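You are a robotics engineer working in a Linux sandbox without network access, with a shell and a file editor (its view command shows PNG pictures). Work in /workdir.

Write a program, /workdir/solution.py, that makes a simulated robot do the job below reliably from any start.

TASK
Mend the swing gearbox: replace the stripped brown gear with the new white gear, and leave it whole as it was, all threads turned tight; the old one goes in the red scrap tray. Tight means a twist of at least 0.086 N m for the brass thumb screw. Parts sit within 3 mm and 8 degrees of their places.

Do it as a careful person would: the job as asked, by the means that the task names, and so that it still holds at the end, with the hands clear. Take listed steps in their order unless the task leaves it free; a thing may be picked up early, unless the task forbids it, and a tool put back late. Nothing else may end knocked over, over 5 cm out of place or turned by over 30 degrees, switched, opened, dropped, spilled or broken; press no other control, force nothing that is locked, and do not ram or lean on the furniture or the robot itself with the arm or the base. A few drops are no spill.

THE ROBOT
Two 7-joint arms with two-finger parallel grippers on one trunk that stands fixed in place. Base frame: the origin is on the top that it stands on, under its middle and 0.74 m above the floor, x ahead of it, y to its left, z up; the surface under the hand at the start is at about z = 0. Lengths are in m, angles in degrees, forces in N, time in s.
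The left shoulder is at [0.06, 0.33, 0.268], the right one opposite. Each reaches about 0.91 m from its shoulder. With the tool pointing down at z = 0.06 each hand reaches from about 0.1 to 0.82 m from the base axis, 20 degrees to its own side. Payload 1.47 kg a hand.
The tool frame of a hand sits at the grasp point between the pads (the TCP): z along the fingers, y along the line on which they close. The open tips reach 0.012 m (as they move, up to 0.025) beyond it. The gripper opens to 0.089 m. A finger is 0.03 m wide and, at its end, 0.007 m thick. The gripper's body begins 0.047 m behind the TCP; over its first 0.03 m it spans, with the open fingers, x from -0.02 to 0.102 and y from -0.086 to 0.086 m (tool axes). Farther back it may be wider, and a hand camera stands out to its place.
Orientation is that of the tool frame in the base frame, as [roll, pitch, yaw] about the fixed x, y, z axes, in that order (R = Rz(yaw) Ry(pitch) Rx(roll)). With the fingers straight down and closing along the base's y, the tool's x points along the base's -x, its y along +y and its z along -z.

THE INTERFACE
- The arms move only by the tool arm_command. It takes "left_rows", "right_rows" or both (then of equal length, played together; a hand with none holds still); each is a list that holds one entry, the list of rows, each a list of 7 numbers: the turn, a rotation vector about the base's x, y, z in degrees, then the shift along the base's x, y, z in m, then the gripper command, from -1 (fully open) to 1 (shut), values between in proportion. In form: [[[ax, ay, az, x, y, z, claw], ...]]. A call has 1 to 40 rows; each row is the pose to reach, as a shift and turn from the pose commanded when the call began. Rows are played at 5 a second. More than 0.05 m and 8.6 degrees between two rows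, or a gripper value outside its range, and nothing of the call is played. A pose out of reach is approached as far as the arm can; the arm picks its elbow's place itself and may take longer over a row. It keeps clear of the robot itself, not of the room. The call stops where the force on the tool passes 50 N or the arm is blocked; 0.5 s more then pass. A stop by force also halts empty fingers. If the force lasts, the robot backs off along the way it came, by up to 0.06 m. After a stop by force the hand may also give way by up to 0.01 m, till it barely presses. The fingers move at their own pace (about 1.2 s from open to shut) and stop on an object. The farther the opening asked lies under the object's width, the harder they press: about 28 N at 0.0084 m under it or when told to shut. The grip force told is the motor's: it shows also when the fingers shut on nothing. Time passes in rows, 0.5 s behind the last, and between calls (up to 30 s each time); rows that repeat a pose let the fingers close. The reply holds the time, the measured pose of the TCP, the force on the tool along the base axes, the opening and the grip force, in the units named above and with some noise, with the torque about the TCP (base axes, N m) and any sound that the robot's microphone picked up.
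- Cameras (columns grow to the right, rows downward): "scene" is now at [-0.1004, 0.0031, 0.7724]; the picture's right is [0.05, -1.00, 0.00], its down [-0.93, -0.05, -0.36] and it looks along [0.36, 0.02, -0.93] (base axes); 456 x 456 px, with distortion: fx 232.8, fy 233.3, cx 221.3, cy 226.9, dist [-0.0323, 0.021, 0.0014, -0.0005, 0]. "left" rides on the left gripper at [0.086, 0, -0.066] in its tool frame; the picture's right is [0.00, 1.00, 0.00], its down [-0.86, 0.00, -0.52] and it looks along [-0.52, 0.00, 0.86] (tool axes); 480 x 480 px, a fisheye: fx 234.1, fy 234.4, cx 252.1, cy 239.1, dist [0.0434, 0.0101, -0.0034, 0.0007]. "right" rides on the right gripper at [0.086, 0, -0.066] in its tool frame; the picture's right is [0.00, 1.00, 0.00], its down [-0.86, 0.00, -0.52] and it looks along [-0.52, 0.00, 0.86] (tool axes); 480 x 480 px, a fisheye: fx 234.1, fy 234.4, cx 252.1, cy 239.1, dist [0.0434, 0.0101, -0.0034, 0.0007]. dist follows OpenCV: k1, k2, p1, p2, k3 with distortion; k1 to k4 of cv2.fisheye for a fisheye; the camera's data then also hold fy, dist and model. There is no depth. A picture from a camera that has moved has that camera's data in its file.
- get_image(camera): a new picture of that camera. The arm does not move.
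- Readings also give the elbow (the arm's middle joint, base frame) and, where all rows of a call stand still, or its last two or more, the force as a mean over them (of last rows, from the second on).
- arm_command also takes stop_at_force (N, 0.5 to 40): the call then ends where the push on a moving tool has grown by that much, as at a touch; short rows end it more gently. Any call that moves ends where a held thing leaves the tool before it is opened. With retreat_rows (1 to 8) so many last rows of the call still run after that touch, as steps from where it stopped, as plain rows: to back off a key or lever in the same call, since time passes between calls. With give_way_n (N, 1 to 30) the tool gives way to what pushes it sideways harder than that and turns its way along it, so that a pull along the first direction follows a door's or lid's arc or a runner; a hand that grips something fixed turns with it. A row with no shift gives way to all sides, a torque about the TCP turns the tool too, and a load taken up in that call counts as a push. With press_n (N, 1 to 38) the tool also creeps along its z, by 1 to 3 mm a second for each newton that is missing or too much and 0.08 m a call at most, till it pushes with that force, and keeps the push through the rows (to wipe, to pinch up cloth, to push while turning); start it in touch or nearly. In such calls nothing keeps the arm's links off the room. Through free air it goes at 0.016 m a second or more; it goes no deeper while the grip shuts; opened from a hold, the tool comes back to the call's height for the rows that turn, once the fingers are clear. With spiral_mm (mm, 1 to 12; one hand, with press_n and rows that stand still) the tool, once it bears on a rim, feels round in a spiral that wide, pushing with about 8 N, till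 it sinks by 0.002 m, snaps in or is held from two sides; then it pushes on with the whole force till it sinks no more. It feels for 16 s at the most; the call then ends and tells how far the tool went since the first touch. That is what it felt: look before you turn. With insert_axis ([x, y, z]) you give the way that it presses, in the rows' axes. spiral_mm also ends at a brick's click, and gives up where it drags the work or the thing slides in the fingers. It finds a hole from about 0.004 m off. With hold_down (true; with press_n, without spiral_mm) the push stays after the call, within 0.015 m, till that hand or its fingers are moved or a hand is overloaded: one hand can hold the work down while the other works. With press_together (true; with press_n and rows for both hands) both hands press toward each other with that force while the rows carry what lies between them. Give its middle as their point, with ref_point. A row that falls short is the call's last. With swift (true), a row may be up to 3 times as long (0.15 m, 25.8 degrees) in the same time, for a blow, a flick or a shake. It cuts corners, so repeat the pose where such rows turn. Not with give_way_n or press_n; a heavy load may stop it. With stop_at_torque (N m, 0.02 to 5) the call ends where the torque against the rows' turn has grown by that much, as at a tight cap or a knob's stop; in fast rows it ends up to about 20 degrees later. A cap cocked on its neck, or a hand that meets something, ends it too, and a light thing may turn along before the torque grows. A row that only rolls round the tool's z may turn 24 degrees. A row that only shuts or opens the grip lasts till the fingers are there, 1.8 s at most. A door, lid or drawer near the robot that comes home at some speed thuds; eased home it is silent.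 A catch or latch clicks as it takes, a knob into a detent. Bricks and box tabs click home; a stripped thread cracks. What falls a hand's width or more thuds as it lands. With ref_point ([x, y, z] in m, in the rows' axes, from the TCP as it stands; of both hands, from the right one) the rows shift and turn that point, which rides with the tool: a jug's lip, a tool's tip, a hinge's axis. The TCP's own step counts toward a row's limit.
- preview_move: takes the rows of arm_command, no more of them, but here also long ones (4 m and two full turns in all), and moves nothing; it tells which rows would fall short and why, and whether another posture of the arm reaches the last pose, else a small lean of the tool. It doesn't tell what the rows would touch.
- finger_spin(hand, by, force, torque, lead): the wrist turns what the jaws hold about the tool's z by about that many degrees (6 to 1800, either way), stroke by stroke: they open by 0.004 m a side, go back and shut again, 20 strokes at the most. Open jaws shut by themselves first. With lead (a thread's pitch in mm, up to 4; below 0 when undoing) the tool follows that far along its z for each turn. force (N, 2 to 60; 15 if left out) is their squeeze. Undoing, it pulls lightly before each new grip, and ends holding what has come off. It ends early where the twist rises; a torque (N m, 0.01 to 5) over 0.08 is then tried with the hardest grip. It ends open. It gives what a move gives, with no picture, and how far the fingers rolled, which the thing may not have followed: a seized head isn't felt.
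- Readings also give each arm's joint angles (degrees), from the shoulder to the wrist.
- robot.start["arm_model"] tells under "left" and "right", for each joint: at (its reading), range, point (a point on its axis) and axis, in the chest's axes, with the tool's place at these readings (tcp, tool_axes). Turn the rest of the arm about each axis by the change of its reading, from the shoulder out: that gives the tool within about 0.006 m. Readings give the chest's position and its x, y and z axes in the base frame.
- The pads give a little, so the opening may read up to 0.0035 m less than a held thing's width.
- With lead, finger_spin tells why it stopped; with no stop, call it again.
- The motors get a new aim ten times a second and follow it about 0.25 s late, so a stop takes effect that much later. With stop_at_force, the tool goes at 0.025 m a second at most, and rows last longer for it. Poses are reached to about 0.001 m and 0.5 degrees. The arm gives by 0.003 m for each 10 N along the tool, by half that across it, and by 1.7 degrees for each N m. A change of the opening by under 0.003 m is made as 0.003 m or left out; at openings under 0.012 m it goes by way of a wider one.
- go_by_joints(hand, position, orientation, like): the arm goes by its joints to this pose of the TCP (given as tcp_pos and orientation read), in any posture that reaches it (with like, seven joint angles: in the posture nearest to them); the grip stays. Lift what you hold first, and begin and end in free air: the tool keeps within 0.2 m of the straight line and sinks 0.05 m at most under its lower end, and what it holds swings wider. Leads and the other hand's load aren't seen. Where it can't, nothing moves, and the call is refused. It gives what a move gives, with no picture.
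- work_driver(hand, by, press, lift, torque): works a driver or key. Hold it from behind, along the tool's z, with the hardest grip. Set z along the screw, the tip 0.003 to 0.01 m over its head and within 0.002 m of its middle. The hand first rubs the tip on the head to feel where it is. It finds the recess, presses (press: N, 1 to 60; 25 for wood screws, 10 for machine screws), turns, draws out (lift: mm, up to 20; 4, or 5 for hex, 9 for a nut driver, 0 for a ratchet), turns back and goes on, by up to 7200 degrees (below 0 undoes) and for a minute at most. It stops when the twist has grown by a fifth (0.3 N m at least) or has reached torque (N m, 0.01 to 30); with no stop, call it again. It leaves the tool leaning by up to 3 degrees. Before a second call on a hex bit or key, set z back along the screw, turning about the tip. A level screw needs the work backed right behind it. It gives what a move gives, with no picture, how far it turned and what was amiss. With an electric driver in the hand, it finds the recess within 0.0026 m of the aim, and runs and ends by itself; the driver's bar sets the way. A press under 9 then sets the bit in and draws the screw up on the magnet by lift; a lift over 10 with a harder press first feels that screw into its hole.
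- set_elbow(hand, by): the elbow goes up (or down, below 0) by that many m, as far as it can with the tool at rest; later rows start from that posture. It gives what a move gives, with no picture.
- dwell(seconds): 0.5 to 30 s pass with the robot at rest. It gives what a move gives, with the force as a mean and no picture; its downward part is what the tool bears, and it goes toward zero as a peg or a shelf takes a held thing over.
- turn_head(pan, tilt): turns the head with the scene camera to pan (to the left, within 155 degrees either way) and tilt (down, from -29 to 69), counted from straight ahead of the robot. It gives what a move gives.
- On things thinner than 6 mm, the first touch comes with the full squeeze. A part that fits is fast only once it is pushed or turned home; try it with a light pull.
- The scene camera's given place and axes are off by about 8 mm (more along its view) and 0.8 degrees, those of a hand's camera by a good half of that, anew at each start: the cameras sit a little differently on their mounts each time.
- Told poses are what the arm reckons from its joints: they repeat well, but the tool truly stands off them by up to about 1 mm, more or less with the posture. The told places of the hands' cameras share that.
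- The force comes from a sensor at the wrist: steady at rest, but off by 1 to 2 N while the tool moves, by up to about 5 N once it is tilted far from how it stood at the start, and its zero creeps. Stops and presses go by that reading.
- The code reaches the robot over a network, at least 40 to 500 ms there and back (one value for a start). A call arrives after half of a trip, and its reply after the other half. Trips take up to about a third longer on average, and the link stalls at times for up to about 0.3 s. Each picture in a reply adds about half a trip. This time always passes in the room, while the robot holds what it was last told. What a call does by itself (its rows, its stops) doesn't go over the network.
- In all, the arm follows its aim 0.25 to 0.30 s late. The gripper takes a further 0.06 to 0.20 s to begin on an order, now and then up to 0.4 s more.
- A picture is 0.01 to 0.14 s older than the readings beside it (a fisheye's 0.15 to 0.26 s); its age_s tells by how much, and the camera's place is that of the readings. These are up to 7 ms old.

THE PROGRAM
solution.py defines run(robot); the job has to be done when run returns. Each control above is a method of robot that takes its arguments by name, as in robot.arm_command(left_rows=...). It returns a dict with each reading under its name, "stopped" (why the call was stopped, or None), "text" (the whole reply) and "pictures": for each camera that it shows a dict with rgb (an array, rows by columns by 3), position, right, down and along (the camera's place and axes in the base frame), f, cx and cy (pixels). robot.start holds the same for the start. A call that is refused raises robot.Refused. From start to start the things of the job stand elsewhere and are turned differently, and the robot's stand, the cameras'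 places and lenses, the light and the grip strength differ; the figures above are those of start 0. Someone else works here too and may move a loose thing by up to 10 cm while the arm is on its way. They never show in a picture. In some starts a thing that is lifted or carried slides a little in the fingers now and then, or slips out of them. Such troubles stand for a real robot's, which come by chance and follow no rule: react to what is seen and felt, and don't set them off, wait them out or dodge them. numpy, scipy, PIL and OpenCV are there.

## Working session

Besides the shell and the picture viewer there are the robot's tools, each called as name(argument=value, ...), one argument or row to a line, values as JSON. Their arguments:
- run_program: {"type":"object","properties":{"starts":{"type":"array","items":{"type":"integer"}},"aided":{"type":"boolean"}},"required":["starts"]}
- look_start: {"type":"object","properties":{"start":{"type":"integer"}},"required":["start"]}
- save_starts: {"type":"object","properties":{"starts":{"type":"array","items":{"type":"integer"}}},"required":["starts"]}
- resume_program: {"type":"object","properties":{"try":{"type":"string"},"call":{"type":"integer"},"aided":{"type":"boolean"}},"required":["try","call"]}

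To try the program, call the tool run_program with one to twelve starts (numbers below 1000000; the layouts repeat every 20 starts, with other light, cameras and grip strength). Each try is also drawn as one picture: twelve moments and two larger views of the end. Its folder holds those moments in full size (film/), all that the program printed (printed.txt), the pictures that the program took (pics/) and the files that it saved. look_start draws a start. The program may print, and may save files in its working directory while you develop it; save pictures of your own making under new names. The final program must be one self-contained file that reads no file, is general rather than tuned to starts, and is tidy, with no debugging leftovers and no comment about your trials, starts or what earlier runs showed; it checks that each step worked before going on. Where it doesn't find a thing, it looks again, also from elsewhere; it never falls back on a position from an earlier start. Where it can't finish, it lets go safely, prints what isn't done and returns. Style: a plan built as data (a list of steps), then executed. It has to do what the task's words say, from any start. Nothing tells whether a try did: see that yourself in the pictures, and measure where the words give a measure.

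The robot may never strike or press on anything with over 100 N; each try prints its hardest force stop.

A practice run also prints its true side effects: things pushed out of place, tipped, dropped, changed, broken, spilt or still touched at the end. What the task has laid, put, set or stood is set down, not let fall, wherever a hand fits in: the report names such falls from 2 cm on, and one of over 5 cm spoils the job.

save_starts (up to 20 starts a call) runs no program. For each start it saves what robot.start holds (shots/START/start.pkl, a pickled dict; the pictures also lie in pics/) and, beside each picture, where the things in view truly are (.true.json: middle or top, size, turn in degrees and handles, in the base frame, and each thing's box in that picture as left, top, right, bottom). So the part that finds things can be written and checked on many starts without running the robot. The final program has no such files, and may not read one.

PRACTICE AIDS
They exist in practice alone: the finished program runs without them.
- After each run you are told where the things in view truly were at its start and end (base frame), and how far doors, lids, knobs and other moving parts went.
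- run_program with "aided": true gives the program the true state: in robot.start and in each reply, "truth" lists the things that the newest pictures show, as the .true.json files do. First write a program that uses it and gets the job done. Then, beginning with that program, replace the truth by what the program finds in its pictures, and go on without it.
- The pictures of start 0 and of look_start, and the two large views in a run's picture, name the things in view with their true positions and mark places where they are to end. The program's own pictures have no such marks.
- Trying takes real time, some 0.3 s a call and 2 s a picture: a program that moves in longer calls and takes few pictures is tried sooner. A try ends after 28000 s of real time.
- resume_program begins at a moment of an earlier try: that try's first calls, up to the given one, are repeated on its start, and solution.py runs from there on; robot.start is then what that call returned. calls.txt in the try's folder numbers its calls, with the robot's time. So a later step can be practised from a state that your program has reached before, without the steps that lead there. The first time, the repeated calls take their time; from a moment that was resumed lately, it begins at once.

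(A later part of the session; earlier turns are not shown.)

```bash
cd /workdir; cat src/50_planner.py
```

```text
# ---------------------------------------------------------------------------- choosing grips, places and ways

HOVER = 0.05          # above a grip, for the last look
CLEARANCE = 0.015     # around the hand and its load on the way
LOWEST_WAY = 0.05     # over all loose things, wherever they are
SWINGS = sorted(range(-165, 181, 15), key=abs)
TILTS = (0, -8, 8, -15, 15, -25, 25, 32, -35, -45, -52, -58)
ASIDES = (0, 0.005, -0.005, 0.008, -0.008, 0.0105, -0.0105)

# The leans at which a part may be let go, for each kind of goal. A part that can't be stood up at once is
# laid on its side for a new grip: "handy" so that the next grip can stand it up, "side" any way round.
LEANS = {"seat": (0,), "block": (0,), "mat": (0, 10, 20), "tray": (0, 90, 109, 180),
         "handy": (67, 90, 100, 110, 120), "side": (67, 90, 100, 110, 120), "upturned": (180,)}


@dataclass
class Grip:
    part: Thing
    hold: Hold
    stance: np.ndarray        # at which the part is taken
    held: np.ndarray          # the part's pose in the tool frame
    seems: np.ndarray = None  # how far off that the camera shows it

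    def _fit(self, view, placed, start, spread, reaches):
        hand = view.to_camera @ view.tool
        return fit_outline([view], lambda values, _: [(self.part.kind.shape, hand @ placed(values))], start, spread, reaches)

    def _spun(self, angle):
        return self.held @ turn(z=0 if self.part.kind.round else angle)

    def close_at(self, pose):
        """Takes in the tool's true pose as the fingers close. Only across the pads do they centre the part."""
        middle = [0, 0, self.hold.height]
        off = carried(inverse(pose) @ self.part.pose, middle) - carried(self.held, middle)
        self.held = shift(off[0], 0, off[2]) @ self.held

    def memorise(self, view):
        """Notes how the part shows between the fingers before it is lifted."""
        reaches = (4, 3, 2, 1.5, 1, 1) if self.part.kind.round else (10, 7, 5, 3, 2, 1, 1)
        fit = self._fit(view, lambda values: shift(*values[:2]) @ self._spun(values[2]), np.zeros(3), (0.001, 0.0005, 3), reaches)
        self.seems, self.held = shift(*fit.values[:2]), self._spun(fit.values[2])

    def update(self, view):
        """Sees whether the part has since slid, tipped or spun in the fingers."""
        kind, pivot = self.part.kind, shift(z=tip_reach(self.hold.width) - self.hold.depth)

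        def slid(values):
            return pivot @ turn(y=values[1]) @ inverse(pivot) @ shift(z=values[0]) @ self._spun(values[2])

        def first_look(values):
            pose = view.to_camera @ view.tool @ self.seems @ slid(values)
            outline = view.contour([(kind.shape, pose)])[0]
            if len(outline) < 20:
                return 0.0
            gap, weight = nearest_edges(view, *view.normals(outline, pose), 2)
            return float(np.mean(weight / (1 + (gap / 1.5) ** 2)))

        def refined(start, doubt):
            reaches = (3, 2, 1.5, 1, 1) if kind.round else (7, 5, 3, 2, 1, 1)
            fit = self._fit(view, lambda values: self.seems @ slid(values), start, (0.002, 2 if start[1] else 0.01, 3), reaches)
            return fit.support + colour_share(view, kind, view.tool @ self.seems @ slid(fit.values)) - doubt, fit.values

        fits = [refined(np.zeros(3), 0)]
        for pitches, doubt in (((0,), 0.1), ((-32, -24, -16, -8, 8, 16, 24, 32), 0.3)):
            starts = [(0.001 * slide, pitch, 0) for slide in range(-10, 16) for pitch in pitches]
            fits += [refined(start, doubt) for start in sorted(starts, key=first_look)[-3:]]
        merit, values = max(fits, key=lambda fit: fit[0])
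        if merit > 0.7:
            self.held = slid(values * (abs(values[0]) > 0.0006, 1, 1))


@dataclass
class Place:
    stance: np.ndarray    # at which the part is let go
    entry: float          # how far above that the part is free of shaft or hole

    @property
    def hover(self):
        return raised(self.stance, self.entry + CLEARANCE)


def lowest(bodies):
    return min(shape.points(pose)[:, 2].min() for shape, pose in bodies)


def hand_at(stance, opening, grip=None):
    """The bodies of the hand and of what it holds."""
    pose = tool(stance)
    if grip is None:
        return [(hand_shape(opening, True), pose)]
    return [(hand_shape(grip.hold.width, True), pose), (grip.part.kind.shape, pose @ grip.held)]


def grip_on(part, hold, yaw, tilt=0.0, aside=0.0):
    """The grip with the hold this far aside of the pads' middle. The pads square the part's axis to their faces."""
    depth = min(hold.depth, 0.008 - 0.38 * abs(aside))
    pinch = shift(aside, 0, tip_reach(hold.width) - depth)
    stance = np.r_[carried(part.pose, [0, 0, hold.height]) - (tool([0, 0, 0, yaw, tilt]) @ pinch)[:3, 3], yaw, tilt]
    held = inverse(tool(stance)) @ part.pose
    squared = turn(*np.degrees(np.cross(held[:3, 2], held[:3, 2] * (1, 0, 1))))
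    return Grip(part, hold, stance, pinch @ squared @ inverse(pinch) @ held)


class Planner:
    """Finds stances that the arm can take and that leave room to everything on the bench."""

    def __init__(self, bench, arm):
        self.bench, self.arm = bench, arm
        self._righting_grips = lru_cache(maxsize=None)(self._righting_grips)
        self._can_right = lru_cache(maxsize=None)(self._can_right)

    @property
    def usual_yaw(self):
        """The fingers close along the line of the screws and the camera rides over the motor."""
        return heading(self.bench.gearbox) - 90

    def is_free(self, stance, opening, grip=None):
        bodies, reached = hand_at(stance, opening, grip), within_reach(stance)
        return (reached is not None and abs(reached[3] - stance[3]) < 1 and lowest(bodies) > LOWEST_WAY
                and self.bench.room(bodies) > CLEARANCE)

    def way(self, start, end, opening, grip=None):
        """The corners of the lowest clear way up, across and down; by the middle of the bench if need be."""
        detour = [facing(HOME, np.clip(stance[3], -300, 0)) for stance in (start, end)]
        for stances in ([start, end], [start, *detour, end]):
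            for height in np.arange(max(start[2], end[2]), 0.36, 0.015):
                corners = [raised(stance, height - stance[2]) for stance in stances]
                steps = [step for a, b in zip(corners, corners[1:]) for step in between(a, b, 0.015, 12)]
                if all(self.is_free(step, opening, grip) for step in [corners[0], *steps[::-1]]):
                    return [*corners, end]
        return None

    def _has_room(self, stance, opening, part, margin):
        return stance is not None and all(self.bench.room(hand_at(raised(stance, by), opening), but=[part]) > margin
                                          for by in (0, 0.02, HOVER))

    def grips(self, part, stop):
        """All grips that suit a part's shape, clear the ground and can set it down at this stop, the plainest first."""
        kind, pose = part.kind, part.pose
        slant = np.hypot(*pose[:2, 2])
        first = azimuth_of(pose) if slant > 0.1 else self.usual_yaw if kind.round else heading(pose) - 90
        yaws = [first + swing for swing in SWINGS if slant * abs(np.sin(np.radians(swing))) < 0.2]
        choices = product(ASIDES, TILTS, kind.holds, yaws)
        if part.nest == "seat":
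            choices = [(0, 0, kind.holds[0], first)]
        for aside, tilt, hold, yaw in choices:
            grip = grip_on(part, hold, yaw, tilt, aside)
            if self._tilts(grip, stop):
                hand = hand_at(grip.stance, hold.width + 0.002)
                if lowest(hand) > 0.001 and gap_between(hand[0], part.body) > -0.0003:
                    yield grip

    def choose_grip(self, part, goal):
        """A grip and where it can take the part: to the goal, or to a stop where it can be gripped better."""
        self._righting_grips.cache_clear()
        self._can_right.cache_clear()
        stops = dict.fromkeys([goal, part.kind.stand, *(["handy", "mat", "side"] if lean(part.pose) > 45 else ["mat"])])
        for stop, margin in [*product(stops, (0.005, 0.001)), *product(stops, (-0.004,))]:
            targets = self._targets(part, stop)
            for grip in self.grips(part, stop):
                grip.stance = within_reach(grip.stance)
                if self._has_room(grip.stance, grip.hold.opening, part, margin) and any(self._places(grip, stop, targets)):
                    there = self.way(self.arm.aim, raised(grip.stance, HOVER), grip.hold.opening)
                    if there and self.arm.can_follow([*there, grip.stance]):
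                        return grip, stop
        raise Mishap("the hand can't get at it")

    def choose_place(self, grip, goal):
        for place in self._places(grip, goal, self._targets(grip.part, goal)):
            there = self.way(self.arm.aim, place.hover, 0, grip)
            if there and self.arm.can_follow([*there, place.stance]):
                return place
        return None

    def _targets(self, part, goal):
        """Where the part may stand for this goal, each with the height of the way in."""
        bench = self.bench
        if goal == "seat":
            pose = bench.seat_of(part) @ shift(z=part.rise)
            return [(pose[:3, 3], (COVER_TOP if part.kind is SCREW else SHAFT_TOP) - pose[2, 3])]
        if goal == "block":
            others = [screw.pose for screw in bench.screws if screw is not part and screw.nest == "block"]
            holes = [hole for hole in bench.holes() if all(apart(hole, other) > 0.01 for other in others)]
            return [(hole[:3, 3], BLOCK.height - hole[2, 3]) for hole in holes]
        if goal == "tray":
            return [(carried(bench.tray.pose, [x, 0, 0.004]), 0.0) for x in (0, -0.015, 0.015)]
        return [(np.append(spot, 0), 0.0) for spot in bench.bare_spots(part)]

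    @staticmethod
    def _tilts(grip, goal):
        """The tilts of the tool at which the part may be let go."""
        kind = grip.part.kind
        upright = np.degrees(np.arctan2(grip.held[0, 2], grip.held[2, 2])) + 180
        if goal == "seat":
            return [wrapped(upright)] if grip.hold is kind.holds[0] and abs(wrapped(upright)) < 17 else []
        leans = [angle for angle in LEANS[goal] if goal != "mat" or angle <= kind.rights_itself]
        tilts = [wrapped(upright + sign * angle) for angle in leans for sign in ((1, -1) if angle % 180 else (1,))]
        return [tilt for tilt in tilts if min(TILTS) - 1 < tilt < max(TILTS) + 1]

    def _places(self, grip, goal, targets):
        """All places among the targets where the hand has room to let its load go."""
        part = grip.part
        for tilt in self._tilts(grip, goal):
            hand, load = hand_at([0, 0, 0, 0, tilt], 0, grip)
            foot = load[1][:3, 3]
            if goal not in ("seat", "block"):
                foot = np.append(part.kind.middle(load[1])[:2], lowest([hand, load]))
                if lowest([load]) - foot[2] > 0.005:
                    continue
            first = self.usual_yaw if part.kind.round else heading(self.bench.gearbox) - heading(load[1])
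            yaws = np.add(first, SWINGS if part.kind.round or goal != "seat" else [0])
            for yaw, (target, entry) in product(yaws, targets):
                if goal != "handy" or self._is_handy(part, tuple(target), turn(z=yaw) @ load[1]):
                    stance = within_reach(np.r_[target - carried(turn(z=yaw), foot), yaw, tilt])
                    if self._has_room(stance, grip.hold.opening, part, 0.001 if entry else 0.005):
                        yield Place(stance, entry)

    def _is_handy(self, part, spot, pose):
        """Whether a part laid down here, turned like this pose, can be stood up with the next grip, even if it rolls."""
        rest = min(part.kind.rests, key=lambda angle: abs(angle - lean(pose)))
        return all(self._can_right(part, spot, rest, 15 * (round(azimuth_of(pose) / 15) + roll)) for roll in (0, -1, 1))

    def _can_right(self, part, spot, rest, azimuth):
        for grip in self._righting_grips(part, rest):
            position = carried(shift(*spot) @ turn(z=azimuth), grip.stance[:3])
            stance = within_reach(np.r_[position, grip.stance[3] + azimuth, grip.stance[4]])
            if self._has_room(stance, grip.hold.opening, part, 0.005):
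                return True
        return False

    def _righting_grips(self, part, rest):
        """Some grips that can stand up a part which lies over the origin at this lean."""
        lying, stop = replace(part, pose=part.kind.resting(rest), nest="loose"), part.kind.stand
        targets = self._targets(part, stop)
        return list(islice((grip for grip in self.grips(lying, stop) if any(self._places(grip, stop, targets))), 6))

    def lookouts(self, thing, opening, grip):
        """Stances from which to look for a thing: around its last place first, then all over the bench."""
        last = (self.bench.gearbox if thing.pose is None else thing.pose)[:2, 3]
        others = sorted(product((0.2, 0.36), np.arange(-0.48, 0.3, 0.14)), key=lambda spot: np.linalg.norm(last - spot))
        sides = (0, 90, -90, 45, -45, 180)
        for spot, swings in [(last, sides), (last, sides[1:]), (last, sides[2:]), *((spot, sides) for spot in others)]:
            stances = (within_reach(np.r_[carried(shift(*spot) @ turn(z=yaw), [0.05, 0, height]), yaw, 0])
                       for yaw in np.add(self.usual_yaw, swings) for height in (0.13, 0.17, 0.22))
            yield from islice((stance for stance in stances if stance is not None and self.is_free(stance, opening, grip)), 1)

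    def side_views(self, part, opening):
        """Stances close over a part, from which the camera looks at it from different sides."""
        for swing in (0, 90, -90, 180, 45, -45, 135, -135):
            stances = (within_reach(np.r_[part.kind.middle(part.pose) + (0, 0, height), self.usual_yaw + swing, 0])
                       for height in (0.07, 0.1, 0.13, 0.16))
            yield from islice((stance for stance in stances if stance is not None and self.is_free(stance, opening)), 1)

    def stroke(self, stance, screw):
        """The least and the greatest yaw between which the hand can turn a screw."""
        def is_open(yaw):
            reached = within_reach(facing(stance, yaw))
            hand = hand_at(facing(stance, yaw), SCREW.holds[0].width)
            return reached is not None and abs(reached[3] - yaw) < 1 and self.bench.room(hand, but=[screw]) > 0.002
        high = stance[3] + 5 * sum(1 for _ in takewhile(is_open, stance[3] + np.arange(5, 111, 5)))
        low = stance[3] - 5 * sum(1 for _ in takewhile(is_open, np.arange(stance[3] - 5, high - 155, -5)))
        if high - low < 30:
            raise Trouble(f"there is no room to turn the {screw.name}")
        return low, high
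```

```bash
cd /workdir; cat src/60_mender.py src/70_plan.py
```

```text
# ---------------------------------------------------------------------------- the work

TRIES = 8
LOOKING = 0.05  # an opening at which the fingers hide little
TIGHT = 0.15    # N m, well over the 0.086 that is asked for
SEATED = 0.003  # how far above its seat the camera may show a part that is home
SURVEY = [HOME + (0, y, 0, 0, 0) for y in (0, 0.2, 0.4)]
SURVEY_FURTHER = [np.array([0.34, y, 0.29, yaw, 0]) for y, yaw in ((0.1, 0), (-0.12, -5), (-0.4, -60))]
CLOSE_LOOKS = ((-135, 0.02), (-90, 0), (-90, 0.06), (-45, 0.02), (-10, 0), (-10, 0.05))  # yaw, and how far ahead


class Mender:
    """The skills that the plan is made of. Each one checks its outcome, and tries again or raises Trouble."""

    def __init__(self, robot):
        self.arm, self.bench = Arm(robot), Bench()
        self.planner = Planner(self.bench, self.arm)
        self.grip = None

    # -- moving and looking

    def move(self, stance, step=0.03):
        stopped = self.arm.go(stance, step)
        self.check_load()
        if stopped or not self.arm.is_at(stance, 0.02):
            raise Mishap("the arm fell short")

    def check_load(self):
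        if self.grip and self.arm.width < self.grip.hold.width - 0.003:
            self.let_go_of("loose")
            raise Mishap("it slipped out of the fingers")

    def let_go_of(self, nest):
        part = self.grip.part
        part.pose, part.nest, self.grip = self.arm.pose @ self.grip.held, nest, None

    def travel(self, stance, opening=None):
        """Goes to a stance over everything that is in the way."""
        arm = self.arm
        opening = arm.opening if opening is None else opening
        corners = [stance]
        if np.linalg.norm((stance - arm.aim)[:2]) > 0.01 or np.linalg.norm((stance - arm.aim)[3:]) > 10:
            corners = self.planner.way(arm.aim, stance, max(opening, arm.width), self.grip)
        if corners is None:
            raise Mishap("there is no clear way")
        for corner in corners:
            upright = np.allclose(corner[[0, 1, 3, 4]], arm.aim[[0, 1, 3, 4]])
            if corner is not corners[0] or len(corners) == 1:
                arm.opening = opening
            if not np.allclose(corner, arm.aim) or corner is stance and abs(arm.width - opening) > 0.003 and not self.grip:
                self.move(corner, 0.008 if upright and self.grip else 0.025)

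    def spot(self, thing, view):
        """Looks for a thing in a view and notes where it is. A screw may have been moved along with its block."""
        seen = self.bench.find(thing, view)
        if seen is None and thing.kind is SCREW and self.spot(self.bench.block, view):
            seen = self.bench.find(thing, view)
        if seen is not None:
            self.bench.note(thing, seen)
        return seen is not None

    def views_from(self, stances, opening):
        """Goes to each of these stances that can be reached, and gives the view from there."""
        for stance in stances:
            way = self.planner.way(self.arm.aim, stance, opening, self.grip)
            if way and self.arm.can_follow(way):
                self.travel(stance, opening)
                yield self.arm.look()

    def seek(self, thing):
        opening = 0 if self.grip else LOOKING
        for view in self.views_from(self.planner.lookouts(thing, opening, self.grip), opening):
            if self.spot(thing, view) and (self.grip or thing.is_plain or self.examine(thing)):
                return
        raise Trouble(f"the {thing.name} is nowhere to be seen")

    def examine(self, part):
        """Measures a part that doesn't plainly stand on the mat. False if it turns out not to be there."""
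        views = list(islice(self.views_from(self.planner.side_views(part, LOOKING), LOOKING), 3))
        seen = self.bench.find_fallen(part, views) if len(views) > 1 else None
        if seen is None:
            part.missed_at += (part.pose,)
        else:
            self.bench.note(part, seen)
            part.doubted = False
        return seen is not None

    def locate(self, part):
        """Looks for a part from here, and from elsewhere if need be. Tells whether the one look was enough."""
        if not self.spot(part, self.arm.look()):
            print(f"The {part.name} isn't where it was. Looking for it.")
            part.missed_at += (part.pose,)
        elif part.is_plain:
            return True
        self.seek(part)
        return False

    def survey(self):
        """Finds the gearbox, measures it and the camera's seat from all sides, then finds the loose things."""
        arm, bench = self.arm, self.bench
        arm.make_ready()
        views = []
        for stances in (SURVEY, SURVEY_FURTHER):
            for stance in stances:
                self.move(stance)
                views.append(arm.look())
            if bench.find_gearbox(views) and self.measure(views):
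                break
        else:
            raise Trouble("the gearbox is nowhere to be seen")
        for thing in (bench.block, bench.tray, bench.new_gear):
            sightings = [seen for seen in (bench.find(thing, view) for view in views) if seen is not None]
            if sightings:
                bench.note(thing, max(sightings, key=lambda seen: seen.merit))
            else:
                self.seek(thing)
        bench.map_out(views)

    def measure(self, views):
        """Adds close views of the gearbox, and tells whether its model fits them."""
        arm, bench = self.arm, self.bench
        bench.map_out(views)
        near = []
        for yaw, ahead in CLOSE_LOOKS:
            stance = within_reach(np.r_[carried(shift(*bench.gearbox[:2, 3]) @ turn(z=yaw), [ahead, 0, 0.15]), yaw, 0])
            if stance is not None and self.planner.is_free(stance, WIDEST):
                self.travel(stance, WIDEST)
                near.append(arm.look())
        error, support = bench.measure_gearbox(near) if len(near) > 2 and bench.find_gearbox(near) else (None, 0)
        if support < 0.55:
            self.travel(HOME)
            return False
        arm.camera_error = error
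        views += near
        for view in views:
            view.correct(error)
        return True

    # -- taking and putting

    def bring(self, part, goal):
        """Brings a part to its seat, the screw block, the scrap tray or a bare spot of the mat."""
        for _ in range(TRIES):
            try:
                if goal == "seat" and part.kind is SCREW and self.grip is None:
                    self.square_cover()
                stop = self.take(part, goal) if self.grip is None else goal
                if not self.put(stop) and not self.set_aside(but=stop):
                    raise Trouble(f"there is nowhere to set the {part.name} down")
                self.locate(part)
            except Mishap as mishap:
                print(f"The {part.name}: {mishap}. Trying again.")
                self.move(raised(self.arm.aim, 0.02), 0.005)
                if self.grip is None:
                    part.doubted = True
                    self.seek(part)
            if self.bench.is_at(part, goal):
                return
        raise Trouble(f"the {part.name} didn't get there in {TRIES} tries")

    def take(self, part, goal):
        """Picks a part up. Tells where it can be taken with that grip."""
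        grip, stop = self.planner.choose_grip(part, goal)
        for _ in range(4):
            self.travel(raised(grip.stance, HOVER), grip.hold.opening)
            expected = part.pose
            in_sight = self.locate(part)
            grip, stop = self.planner.choose_grip(part, goal)
            if in_sight and apart(expected, part.pose) < 0.008:
                break
        else:
            raise Mishap("it doesn't show from close by")
        part.missed_at, part.doubted = (), False
        self.reach_for(grip)
        if part.firm and part.kind is SCREW:
            self.unscrew(grip)
        else:
            self.close_on(grip)
            grip.memorise(self.arm.look())
        self.grip, part.nest, self.arm.sounds = grip, "hand", ""
        if part.firm:
            self.pull_off(part)
        elif 5 < lean(part.pose) < 45:
            self.move(self.arm.aim + np.r_[0.012 * part.pose[:3, 2], 0, 0], 0.003)
        return stop

    def reach_for(self, grip):
        """Brings the open fingers down on both sides of a part."""
        self.travel(raised(grip.stance, HOVER), grip.hold.opening)
        if not self.arm.lower(grip.stance, 0.004, 4):
            self.arm.settle(grip.stance)
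        elif self.arm.aim[2] - grip.stance[2] > 0.0025:
            raise Mishap("the fingers came down on something")

    def close_on(self, grip):
        self.arm.set_fingers(0)
        self.check_hold(grip)
        grip.close_at(self.arm.pose)

    def check_hold(self, grip):
        if not -0.0025 < self.arm.width - grip.hold.width < 0.002:
            self.arm.set_fingers(max(grip.hold.opening, self.arm.width + 0.006))
            raise Mishap("the fingers didn't close on it")

    def pull_off(self, part):
        start = self.arm.aim
        self.arm.play(between(start, raised(start, 0.018), 0.001))
        self.check_load()
        if self.arm.pose[2, 3] - start[2] < 0.012:
            self.arm.play([start])
            self.arm.set_fingers(self.grip.hold.opening)
            self.let_go_of("seat")
            raise Mishap("it didn't come off")
        part.firm = False

    def put(self, goal):
        """Sets the load down at a goal and lifts the hand off it. False if it didn't go in and is still held."""
        arm, bench, grip = self.arm, self.bench, self.grip
        part, holder = grip.part, {"block": bench.block, "tray": bench.tray}.get(goal)
        for _ in range(3):
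            if holder:
                self.seek(holder)
            place = self.planner.choose_place(grip, goal)
            if place is None:
                return False
            self.travel(place.hover)
            view = arm.look()
            grip.update(view)
            if holder and not bench.follow(holder, view, (part.kind.shape, view.tool @ grip.held)):
                print(f"The {holder.name} isn't where it was. Looking for it.")
                continue
            place = self.planner.choose_place(grip, goal)
            if place is None:
                return False
            if self.sink(place):
                self.let_go_of(goal if goal in ("seat", "block") else "loose")
                arm.set_fingers(grip.hold.opening)
                self.move(raised(arm.aim, HOVER), 0.01)
                return True
            print(f"The {part.name} didn't go down into its place. Trying again.")
            if not holder and goal != "seat":
                bench.avoid(tool(place.stance))
            self.move(raised(arm.aim, max(place.hover[2] - arm.aim[2], 0.005)), 0.004)
        return False

    def set_aside(self, but=None):
        """Sets the load down where it can be gripped afresh."""
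        goals = (self.grip.part.kind.stand, "mat", "side", "upturned")
        return any(self.put(goal) for goal in goals if goal != but or goal == "mat")

    def sink(self, place):
        """Lowers the load till it bears, and feels for the shaft or hole if that is too early. Tells whether it is down."""
        arm, depth = self.arm, place.stance[2]
        self.travel(raised(place.stance, place.entry + 0.006))
        if place.entry:
            arm.settle(arm.aim)
        bears = arm.lower(raised(place.stance, -0.008))
        self.check_load()
        slack = 0.0025 if place.entry else 0.008
        if bears and place.entry and arm.aim[2] - depth > 0.0018:
            if arm.press(6, spiral_mm=3, insert_axis=[0, 0, -1]):
                slack = 0.005
            self.check_load()
            bears = arm.lower(raised(arm.aim, depth - 0.008 - arm.aim[2]))
            self.check_load()
        return bears and arm.aim[2] - depth < slack

    # -- the cover, the screws and the knob

    def square_cover(self):
        """Turns the cover on the shaft till its holes lie over the threads, unless a screw keeps it there."""
        arm, bench, cover = self.arm, self.bench, self.bench.cover
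        if any(screw.nest == "seat" for screw in bench.screws):
            return
        for _ in range(4):
            grip = grip_on(cover, COVER.holds[0], self.planner.usual_yaw)
            self.travel(raised(grip.stance, HOVER), grip.hold.opening)
            if not self.spot(cover, arm.look()) or cover.nest != "seat":
                raise Trouble("the cover isn't on the gearbox")
            off = wrapped(heading(cover.pose) - heading(bench.gearbox))
            if abs(off) < 0.8:
                return
            self.reach_for(grip)
            self.close_on(grip)
            arm.play(between(arm.aim, facing(arm.aim, arm.aim[3] - off), 1, 2))
            arm.set_fingers(grip.hold.opening)
        self.move(raised(arm.aim, HOVER), 0.01)

    def turn_screw(self, grip, start, end, pace=22, **options):
        """One stroke: grips the screw afresh at one yaw and turns it to another, following its thread.

        On the way in it leans on the screw a little. Tells whether the stroke was stopped.
        """
        arm, screw = self.arm, grip.part
        stance = grip_on(screw, grip.hold, start).stance
        way = [arm.aim, *between(arm.aim, stance, 0.003, 22), stance, stance]
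        arm.play(way, [grip.hold.opening] * (len(way) - 1) + [0])
        self.check_hold(grip)
        grip.close_at(arm.pose)
        push = 0.001 * (end < start)
        goal = raised(facing(stance, end), PITCH * (end - start) / 360)
        stopped = arm.play(between(raised(stance, -push), raised(goal, -push), 1, pace), **options)
        height = screw.pose[2, 3] + PITCH * (arm.aim[3] - start) / 360
        seat = self.bench.seat_of(screw)
        screw.pose = seat @ shift(z=np.clip(height - seat[2, 3], 0, screw.rise))
        return stopped

    def height_of(self, part):
        return part.pose[2, 3] - self.bench.seat_of(part)[2, 3]

    def unscrew(self, grip):
        """Turns a screw out till a light pull lifts it."""
        screw = grip.part
        low, high = self.planner.stroke(grip.stance, screw)
        for _ in range(int(360 * (THREAD_TURNS + 4) / (high - low))):
            self.turn_screw(grip, low, high)
            if self.height_of(screw) > screw.rise - 0.5 * PITCH:
                grip.memorise(self.arm.look())
                screw.firm = self.arm.is_held_down()
                if not screw.firm:
                    return
        self.arm.set_fingers(grip.hold.opening)
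        raise Mishap("it didn't come off its thread")

    def start_thread(self, screw):
        """Turns a screw in by a turn or so, till it withstands a light pull."""
        grip = grip_on(screw, SCREW.holds[0], self.planner.usual_yaw)
        low, high = self.planner.stroke(grip.stance, screw)
        self.reach_for(grip)
        for _ in range(3):
            for _ in range(int(np.ceil(400 / (high - low)))):
                self.turn_screw(grip, high, low)
            self.arm.play([raised(self.arm.aim, 0.001)])
            screw.firm = self.arm.is_held_down()
            if screw.firm:
                break
            self.arm.lower(raised(self.arm.aim, -0.008))
            screw.pose = self.bench.seat_of(screw) @ shift(z=screw.rise)
        self.arm.set_fingers(grip.hold.opening)
        self.move(raised(self.arm.aim, HOVER), 0.01)
        if not screw.firm:
            raise Trouble(f"the {screw.name} doesn't catch its thread")

    def tighten(self, screw):
        """Turns a screw down till it bears on the cover, then twists it tight and looks that it is down."""
        arm = self.arm
        for _ in range(3):
            grip = grip_on(screw, SCREW.holds[0], self.planner.usual_yaw)
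            low, high = self.planner.stroke(grip.stance, screw)
            self.reach_for(grip)
            while self.height_of(screw) > 1.2 * PITCH:
                if self.turn_screw(grip, high, low):
                    break
            for _ in range(int(3 * 360 / (high - low))):
                if self.turn_screw(grip, high, low, 10, stop_at_torque=0.08):
                    break
            tight = False
            for _ in range(4):
                arm.set_fingers(grip.hold.opening)
                self.move(grip_on(screw, grip.hold, high - 20).stance)
                tight = arm.twist(TIGHT)
                if tight:
                    break
            arm.set_fingers(grip.hold.opening)
            self.move(raised(arm.aim, HOVER), 0.01)
            self.travel(raised(grip.stance, HOVER))
            if self.spot(screw, arm.look()) and tight and self.height_of(screw) < SEATED:
                return
        raise Trouble(f"the {screw.name} doesn't get tight")

    def press_home(self, knob):
        """Presses the knob down with the shut fingertips till it snaps on."""
        arm = self.arm
        top = np.r_[carried(self.bench.seat_of(knob), [0, 0, KNOB.height + tip_reach(0)]), self.planner.usual_yaw, 0]
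        self.travel(raised(top, 0.02), 0)
        for force in (25, 38, 38):
            arm.settle(raised(top, 0.008))
            arm.lower(raised(top, -0.004), 0.001)
            arm.press(force, 12)
            self.move(raised(top, 0.02), 0.005)
            knob.firm = "snap" in arm.sounds
            if knob.firm:
                return
        raise Trouble("the knob doesn't snap on")

    def inspect(self):
        """Looks that the gearbox is whole and that the old gear lies in the tray."""
        bench = self.bench
        for part in (bench.knob, *bench.screws, bench.cover):
            self.locate(part)
            if part.nest != "seat" or self.height_of(part) > SEATED:
                raise Trouble(f"the {part.name} isn't in its place")
        self.seek(bench.tray)
        self.seek(bench.old_gear)
        if not bench.is_at(bench.old_gear, "tray"):
            self.bring(bench.old_gear, "tray")

    def stand_clear(self):
        """Sets down what is still held and lifts the hand away."""
        arm = self.arm
        with suppress(Trouble, arm.robot.Refused):
            if self.grip:
                self.set_aside()
        if arm.opening == 0 and arm.width > 0.003:
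            arm.lower(raised(arm.aim, -arm.aim[2]), 0.004)
            arm.set_fingers(arm.width + 0.01)
        arm.go(raised(arm.aim, max(HOME[2] - arm.aim[2], 0)), 0.015)


# ---------------------------------------------------------------------------- the plan

def make_plan(bench):
    """The job as a list of steps: what is to be done, the skill that does it, and what that is given."""
    near, far = bench.screws
    return [
        ("find the gearbox, the screw block, the tray and the white gear", Mender.survey),
        ("pull the knob off", Mender.bring, bench.knob, "mat"),
        ("take the near screw out", Mender.bring, near, "block"),
        ("take the far screw out", Mender.bring, far, "block"),
        ("lift the cover off", Mender.bring, bench.cover, "mat"),
        ("put the brown gear in the scrap tray", Mender.bring, bench.old_gear, "tray"),
        ("fit the white gear", Mender.bring, bench.new_gear, "seat"),
        ("put the cover on", Mender.bring, bench.cover, "seat"),
        ("put the far screw in", Mender.bring, far, "seat"),
        ("start the far screw's thread", Mender.start_thread, far),
        ("put the near screw in", Mender.bring, near, "seat"),
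        ("start the near screw's thread", Mender.start_thread, near),
        ("tighten the near screw", Mender.tighten, near),
        ("tighten the far screw", Mender.tighten, far),
        ("put the knob on", Mender.bring, bench.knob, "seat"),
        ("press the knob home", Mender.press_home, bench.knob),
        ("check the work", Mender.inspect),
    ]


def run(robot):
    mender = Mender(robot)
    plan = make_plan(mender.bench)
    for index, (task, skill, *arguments) in enumerate(plan):
        try:
            skill(mender, *arguments)
        except (Trouble, robot.Refused) as trouble:
            print(f"Stopped: {trouble}.")
            print("Not done: " + "; ".join(step[0] for step in plan[index:]) + ".")
            break
        print(f"Done: {task}.")
    with suppress(robot.Refused):
        mender.stand_clear()
```

```bash
cd /workdir; cat dev/build.sh dev/trace.py dev/drops.py dev/sum.py dev/dv.py dev/ed.py; ls dev
```

```text
#!/bin/bash
# usage: build.sh [extra dev files...]
cd /workdir; cat src/*.py "$@" > solution.py; python3 -c "import ast;ast.parse(open('/workdir/solution.py').read())"; wc -l solution.py


# ======================================================================== development trace (not part of the final file)
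import pickle as _pickle, time as _time
_S = {"n": 0, "m": None, "truth": []}
_NAMES = {'knob': 'black swing knob', 'cover': 'cream gearbox cover', 'brown gear': 'stripped brown gear', 'white gear': 'white gear',
          'screw block': 'screw block', 'scrap tray': 'red scrap tray', 'near screw': 'brass thumb screw', 'far screw': 'brass thumb screw'}
_LOG = open("trace.txt", "w")
def _log(*a):
    print(*a, file=_LOG, flush=True)
def _r(v, k=1000, d=1):
    return np.round(np.asarray(v, float) * k, d).tolist()
def _true(thing, pose):
    ts = [t for t in _S["truth"] if t.get("name") == _NAMES[thing.name] and "centre" in t]
    if not ts: return ""
    mid = thing.kind.middle(pose) if thing.kind is not COVER else carried(pose, [0, -0.0133, 0.0085])
    t = min(ts, key=lambda t: np.linalg.norm(np.array(t["centre"]) - mid))
    return f"ERR {_r(mid - t['centre'])} true yaw {t['yaw']} tilt {t['tilt']}"
_call0 = Arm._call
def _call(self, name, **arguments):
    _call0(self, name, **arguments)
    r = self.reply; _S["n"] += 1
    rows = arguments.get("right_rows", [[]])[0]
    opts = {k: v for k, v in arguments.items() if k not in ("right_rows", "left_rows")}
    tail = r["text"].split("head pan")[1].split("\n", 1)[1:] if "head pan" in r["text"] else ""
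    _log(f"   [{_S['n']}] t{r['t']} {name} n{len(rows)} {opts if opts else ''} p{_r(r['right_tcp_pos'])} o{r['right_orientation']} F{r['right_wrist_force']} Tz{r['right_wrist_torque'][2]} w{r['right_grip_width']}", " ".join(tail).replace("\n", "; ")[:200])
Arm._call = _call
def _look(self):
    r = self.robot.get_image(camera="right"); _S["n"] += 1
    _S["truth"] = r.get("truth", [])
    m = _S["m"]
    _pickle.dump({**self.reply, **r, "mount": self.mount, "error": self.camera_error, "gearbox": m.bench.gearbox,
                  "things": [(t.name, t.pose, t.nest) for t in m.bench.things], "held": m.grip and (m.grip.part.name, m.grip.held, m.grip.seems)}, open(f"v{_S['n']:04d}.pkl", "wb"))
    _log(f"   [{_S['n']}] look")
    return View(r["pictures"]["right"], self.width, self.mount, self.camera_error)
Arm.look = _look
_follow0 = Arm.can_follow
def _can_follow(self, corners):
    ok = _follow0(self, corners); _S["n"] += 1
    if not ok: _log(f"   [{_S['n']}] preview FAILS", [_r(c, 1, 3) for c in corners])
    return ok
Arm.can_follow = _can_follow
_find0 = Bench.find
def _find(self, thing, view):
    seen = _find0(self, thing, view)
    _log("  find", thing.name, None if seen is None else f"{seen.nest} merit {seen.merit:.2f} at {_r(seen.pose[:3, 3])} lean {lean(seen.pose):.0f} heading {heading(seen.pose):.1f} {_true(thing, seen.pose)}")
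    return seen
Bench.find = _find
def _wrap(cls, name, after):
    old = getattr(cls, name)
    def new(self, *a, **k):
        t = _time.process_time()
        out = old(self, *a, **k)
        _log(f"  {name} ({_time.process_time() - t:.1f}s)", after(self, out, *a))
        return out
    setattr(cls, name, new)
_wrap(Bench, "find_gearbox", lambda s, o, v: o and (_r(s.gearbox[:2, 3]), round(heading(s.gearbox))))
_wrap(Bench, "measure_gearbox", lambda s, o, v: (len(v), round(o[1], 2), _r(s.gearbox[:2, 3]), round(heading(s.gearbox), 2), _r(o[0][:3, 3]), _true(s.knob, s.knob.pose)))
_wrap(Bench, "find_fallen", lambda s, o, t, v: (t.name, len(v), o and f"merit {o.merit:.2f} at {_r(t.kind.middle(o.pose))} lean {lean(o.pose):.0f} az {heading(o.pose @ turn(y=-90)):.0f} {_true(t, o.pose)}"))
_wrap(Bench, "follow", lambda s, o, t, v, l: (t.name, o, _r(t.pose[:2, 3]), round(heading(t.pose), 1), _true(t, t.pose)))
_wrap(Grip, "memorise", lambda s, o, v: (s.part.name, _r(s.held[:3, 3]), "seems", _r(s.seems[:2, 3]), round(heading(v.tool @ s.held), 1), _true(s.part, v.tool @ s.held)))
_wrap(Grip, "update", lambda s, o, v: (s.part.name, _r(s.held[:3, 3]), "lean", round(lean(v.tool @ s.held), 1), round(heading(v.tool @ s.held), 1), _true(s.part, v.tool @ s.held)))
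_wrap(Planner, "choose_grip", lambda s, o, p, g: (p.name, _r(o[0].stance[:3]), _r(o[0].stance[3:], 1), o[0].hold.width, o[1]))
_wrap(Planner, "choose_place", lambda s, o, g, goal: (goal, o and (_r(o.stance[:3]), _r(o.stance[3:], 1))))
_wrap(Planner, "stroke", lambda s, o, *a: o)
_wrap(Mender, "sink", lambda s, o, p: (o, _r(s.arm.aim[:3] - p.stance[:3])))
_init0 = Mender.__init__
def _init(self, robot):
    _init0(self, robot); _S["m"] = self
Mender.__init__ = _init
_print0 = print
def print(*a, **k):
    if "file" not in k:
        _print0("==", *a, file=_LOG, flush=True)
        if str(a[0]).startswith("Done"):
            return _print0(f"{_S['m'].arm.reply['t']:.0f}", end=" ", flush=True)
    _print0(*a, **k)

# ======================================================================== development: lets things fall on purpose
_D = {"rng": None, "left": None, "carry": None, "step": 0}
_DROP_SHARE = 0.35
_go0 = Arm.go
def _go(self, stance, step=0.03, **options):
    m = _S["m"]
    if _D["rng"] is None:
        _D["rng"] = np.random.default_rng(int(abs(self.robot.start["pictures"]["right"]["f"]) * 1000) + int(_time.time()) % 100000)
    if m.grip is not None and not options and stance[2] > 0.06:
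        if _D["carry"] is not m.grip:
            _D["carry"] = m.grip
            fresh = _D.get("last") != _D["step"]
            _D["left"] = _D["rng"].uniform(0.03, 0.3) if fresh and _D["rng"].random() < _DROP_SHARE else np.inf
        length = np.linalg.norm((stance - self.aim)[:3])
        if length > _D["left"]:
            _go0(self, self.aim + (stance - self.aim) * _D["left"] / length, step)
            part = m.grip.part; at = self.pose @ m.grip.held
            self.set_fingers(m.grip.hold.width + 0.012); self.set_fingers(0)
            r = self.robot.get_image(camera="right"); _S["n"] += 1; _S["truth"] = r.get("truth", [])
            ts = [t for t in _S["truth"] if t.get("name") == _NAMES[part.name] and "centre" in t]
            _log("== DROP", part.name, "from", _r(at[:3, 3], d=0), "rel", _r(at[:3, 3] - m.bench.gearbox[:3, 3], d=0), "->", [(_r(t["centre"], d=0), t["tilt"]) for t in ts])
            _D["left"], _D["last"] = np.inf, _D["step"]
            return True
        _D["left"] -= length
    return _go0(self, stance, step, **options)
Arm.go = _go
_bring0 = Mender.bring
def _bring(self, *a):
    _D["step"] += 1
    return _bring0(self, *a)
Mender.bring = _bring
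import sys,re,glob
for d in sys.argv[1:]:
  for f in sorted(glob.glob(f'/workdir/runs/{d}*/trace.txt')):
    print('####',f.split('/')[-2]); step=0; n=''; held={}; last={}
    for l in open(f):
        l=l.rstrip().replace('np.float64','')
        m=re.match(r'   \[(\d+)\]',l)
        if m:
            n=m.group(1)
            if re.search(r'spiral|heard: (?!pop|snap)|stopped',l) and not re.search(r'as was asked|torque grew|rose to the torque',l): print(f' s{step}',l[2:260])
            continue
        if l.startswith('== Done'): step+=1; continue
        show=l.startswith('==') or 'measure_gearbox' in l or 'find_fallen' in l
        e=re.search(r'ERR \[([^\]]*)\]',l)
        if e and step>0 and max(abs(float(x)) for x in e.group(1).split(','))>2: show=True
        m=re.search(r'merit ([\d.]+)',l)
        if m and step>0 and float(m.group(1))<1.6: show=True
        if step>0 and l.endswith('None') or 'False' in l: show=True
        m=re.search(r'sink .*\[([^\]]*)\]',l)
        if m and max(abs(float(x)) for x in m.group(1).split(','))>2: show=True
        m=re.search(r"(memorise|update) \S+ \('([^']*)', \[([^\]]*)\]",l)
        if m:
            z=float(m.group(3).split(',')[2])
            if m.group(1)=='memorise': held[m.group(2)]=z
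            elif abs(held[m.group(2)]-z)>1.7: show=True
        m=re.search(r'\(([\d.]+)s\)',l)
        if m and float(m.group(1))>4: show=True
        m=re.search(r"find (.*) (loose|block|seat) merit \S+ at \[([^\]]*)\]",l)
        if m:
            p=[float(x) for x in m.group(3).split(',')]; k=m.group(1)
            if k in last and step>0 and max(abs(a-b) for a,b in zip(p,last[k]))>8: show=True; l+=' MOVED from '+str(last[k])
            if step>0 or float(l.split('merit ')[1].split()[0])>last.get(k+'m',0): last[k]=p; last[k+'m']=float(l.split('merit ')[1].split()[0])
        m=re.search(r"memorise \S+ \('([^']*)'",l)
        if m: last.pop(m.group(1),None)
        if show: print(f' s{step} [{n}]',l[:230])
    print(' steps done',step)
"""dev helpers: loads src/*.py"""
import glob, pickle, sys, os
_src=''.join(open(f).read() for f in sorted(glob.glob('/workdir/src/*.py')))
exec(compile(_src,'built','exec'))
def rec(s,tag,k=0):
    d=f'/workdir/runs/011_start{s}' if s!=0 else '/workdir/runs/010_start0'
    fs=sorted(glob.glob(f'{d}/[0-9][0-9][0-9]_{tag}.pkl'))
    if len(fs)<=k: return None
    return pickle.load(open(fs[k],'rb'))
def tpose(r):
    p=shift(*r['right_tcp_pos']); p[:3,:3]=Rotation.from_euler('xyz',r['right_orientation'],degrees=True).as_matrix(); return p
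def T(r,n,near=None):
    ts=[t for t in r['truth'] if t['name']==n and 'centre' in t]
    if near is not None: ts.sort(key=lambda t:np.linalg.norm(np.array(t['centre'])-near))
    return ts[0] if ts else None
def save(name, im): cv2.imwrite(name, np.ascontiguousarray(np.clip(im,0,255).astype(np.uint8)[:, :, ::-1]))
def grid(ims, n):
    while len(ims) % n: ims = ims + [np.zeros_like(ims[0])]
    return np.vstack([np.hstack(ims[i:i + n]) for i in range(0, len(ims), n)])
def draw(view, bodies, at=None, half=80, s=3, hand=False, text=None):
    """bodies in the base frame"""
    sc=[(sh,inverse(view.camera)@p) for sh,p in bodies]
    u,v=view.project(at) if at is not None else (half,half)
    M=np.array([[s,0,s*(half-u)],[0,s,s*(half-v)]],float)
    im=cv2.warpAffine(np.clip(view.rgb,0,255).astype(np.uint8),M,(2*half*s,2*half*s),flags=cv2.INTER_CUBIC)
    pts=[view.pixels(carried(p,o[:,:3])) for (sh,p),o in zip(sc,view.contour(sc))]
    if hand: pts.append(view.project(view.hand.points(view.tool)))
    for P in pts:
        for q in P@M[:,:2].T+M[:,2]:
            if np.all(np.abs(q)<5000): cv2.circle(im,(int(round(q[0]*16)),int(round(q[1]*16))),14,(255,0,255),-1,cv2.LINE_AA,4)
    if text: cv2.putText(im,text,(3,14),0,0.45,(255,255,0),1,cv2.LINE_AA)
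    return im
STARTS=(0,2,3,5,6,8,10,18,19)
MOUNT=shift(0.0865,0,-0.0664); MOUNT[:3,:3]=np.array([[0,-0.8551,-0.5185],[1,0,0],[0,-0.5185,0.8551]]); MOUNT[:3,:3]=Rotation.from_matrix(MOUNT[:3,:3]).as_matrix()
def mkview(r,err=np.eye(4)): return View(r['pictures']['right'],r['right_grip_width'],MOUNT,err)
def errpose(v): return shift(*v[:3])@turn(*v[3:6])
def assembled(g): return [(COVER,g@shift(z=0.072)),(KNOB,g@shift(z=0.095)),(SCREW,g@shift(-0.04,0,0.067)),(SCREW,g@shift(0.04,0,0.067))]
NAMES={'knob':'black swing knob','cover':'cream gearbox cover','brown gear':'stripped brown gear','white gear':'white gear','screw block':'screw block','scrap tray':'red scrap tray'}
def true_pose(kind,t):
    p=shift(*t['centre'])@shift(z=-kind.height/2)
    if kind is COVER: return p@turn(z=t['yaw']+90)@shift(y=0.0133)
    return p if kind.round else p@turn(z=t['yaw'])
def vload(run,n):
    r=pickle.load(open(f'/workdir/runs/{run}/v{n:04d}.pkl','rb'))
    return r,View(r['pictures']['right'],r['right_grip_width'],r['mount'],r['error'])
def vlist(run): return [int(os.path.basename(f)[1:5]) for f in sorted(glob.glob(f'/workdir/runs/{run}/v[0-9]*.pkl'))]
def vbench(r):
    b=Bench(); b.gearbox=r['gearbox']
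    for t,(n,p,nest) in zip(b.things,r['things']): t.pose,t.nest=p,nest
    return b
def vstate(run,n):
    """bench (with clutter), planner and view as at call n"""
    ns=vlist(run); r,v=vload(run,n); b=vbench(r)
    first=[k for k in ns if not np.allclose(vload(run,k)[0]['error'],np.eye(4))][0]
    r0=vload(run,first)[0]; b0=vbench(r0); views=[vload(run,k)[1] for k in ns if k<first]
    for w in views: w.correct(r0['error'])
    b0.map_out(views); b.clutter=b0.clutter
    class A:
        aim=np.r_[r['right_tcp_pos'],0,0]
        def can_follow(self,c): return True
    A.aim[3]=heading(tpose(r)@turn(z=90))-90; A.aim=within_reach(A.aim)
    return b,Planner(b,A()),v,r
def named(b,n): return [t for t in b.things if t.name==n][0]
def sub(f,a,b,n=1):
    f='/workdir/'+f; s=open(f).read(); assert s.count(a)>=1,(f,a); assert n!=1 or s.count(a)==1,(f,a,s.count(a)); open(f,'w').write(s.replace(a,b))
a1.py
build.sh
cal.pkl
cal2.pkl
drops.py
dv.py
e1.py
e2.py
e20.py
e21.py
e22.py
e23.py
e24.py
e25.py
e3.py
e4.py
e5.py
e6.py
e7.py
ed.py
lib.py
mk.sh
moved.py
moves.py
proto_solution.py
src_before_fix
sum.py
t1.py
t10.py
t11.py
t12.py
t13.py
t14.py
t15.py
t2.py
t3.py
t4.py
t5.py
t6.py
t7.py
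t8.py
t9.py
trace.py
u1.py
u2.py
u3.py
u4.py
u5.py
u6.py
u7.py
u8.py
u9.py
view.py
```

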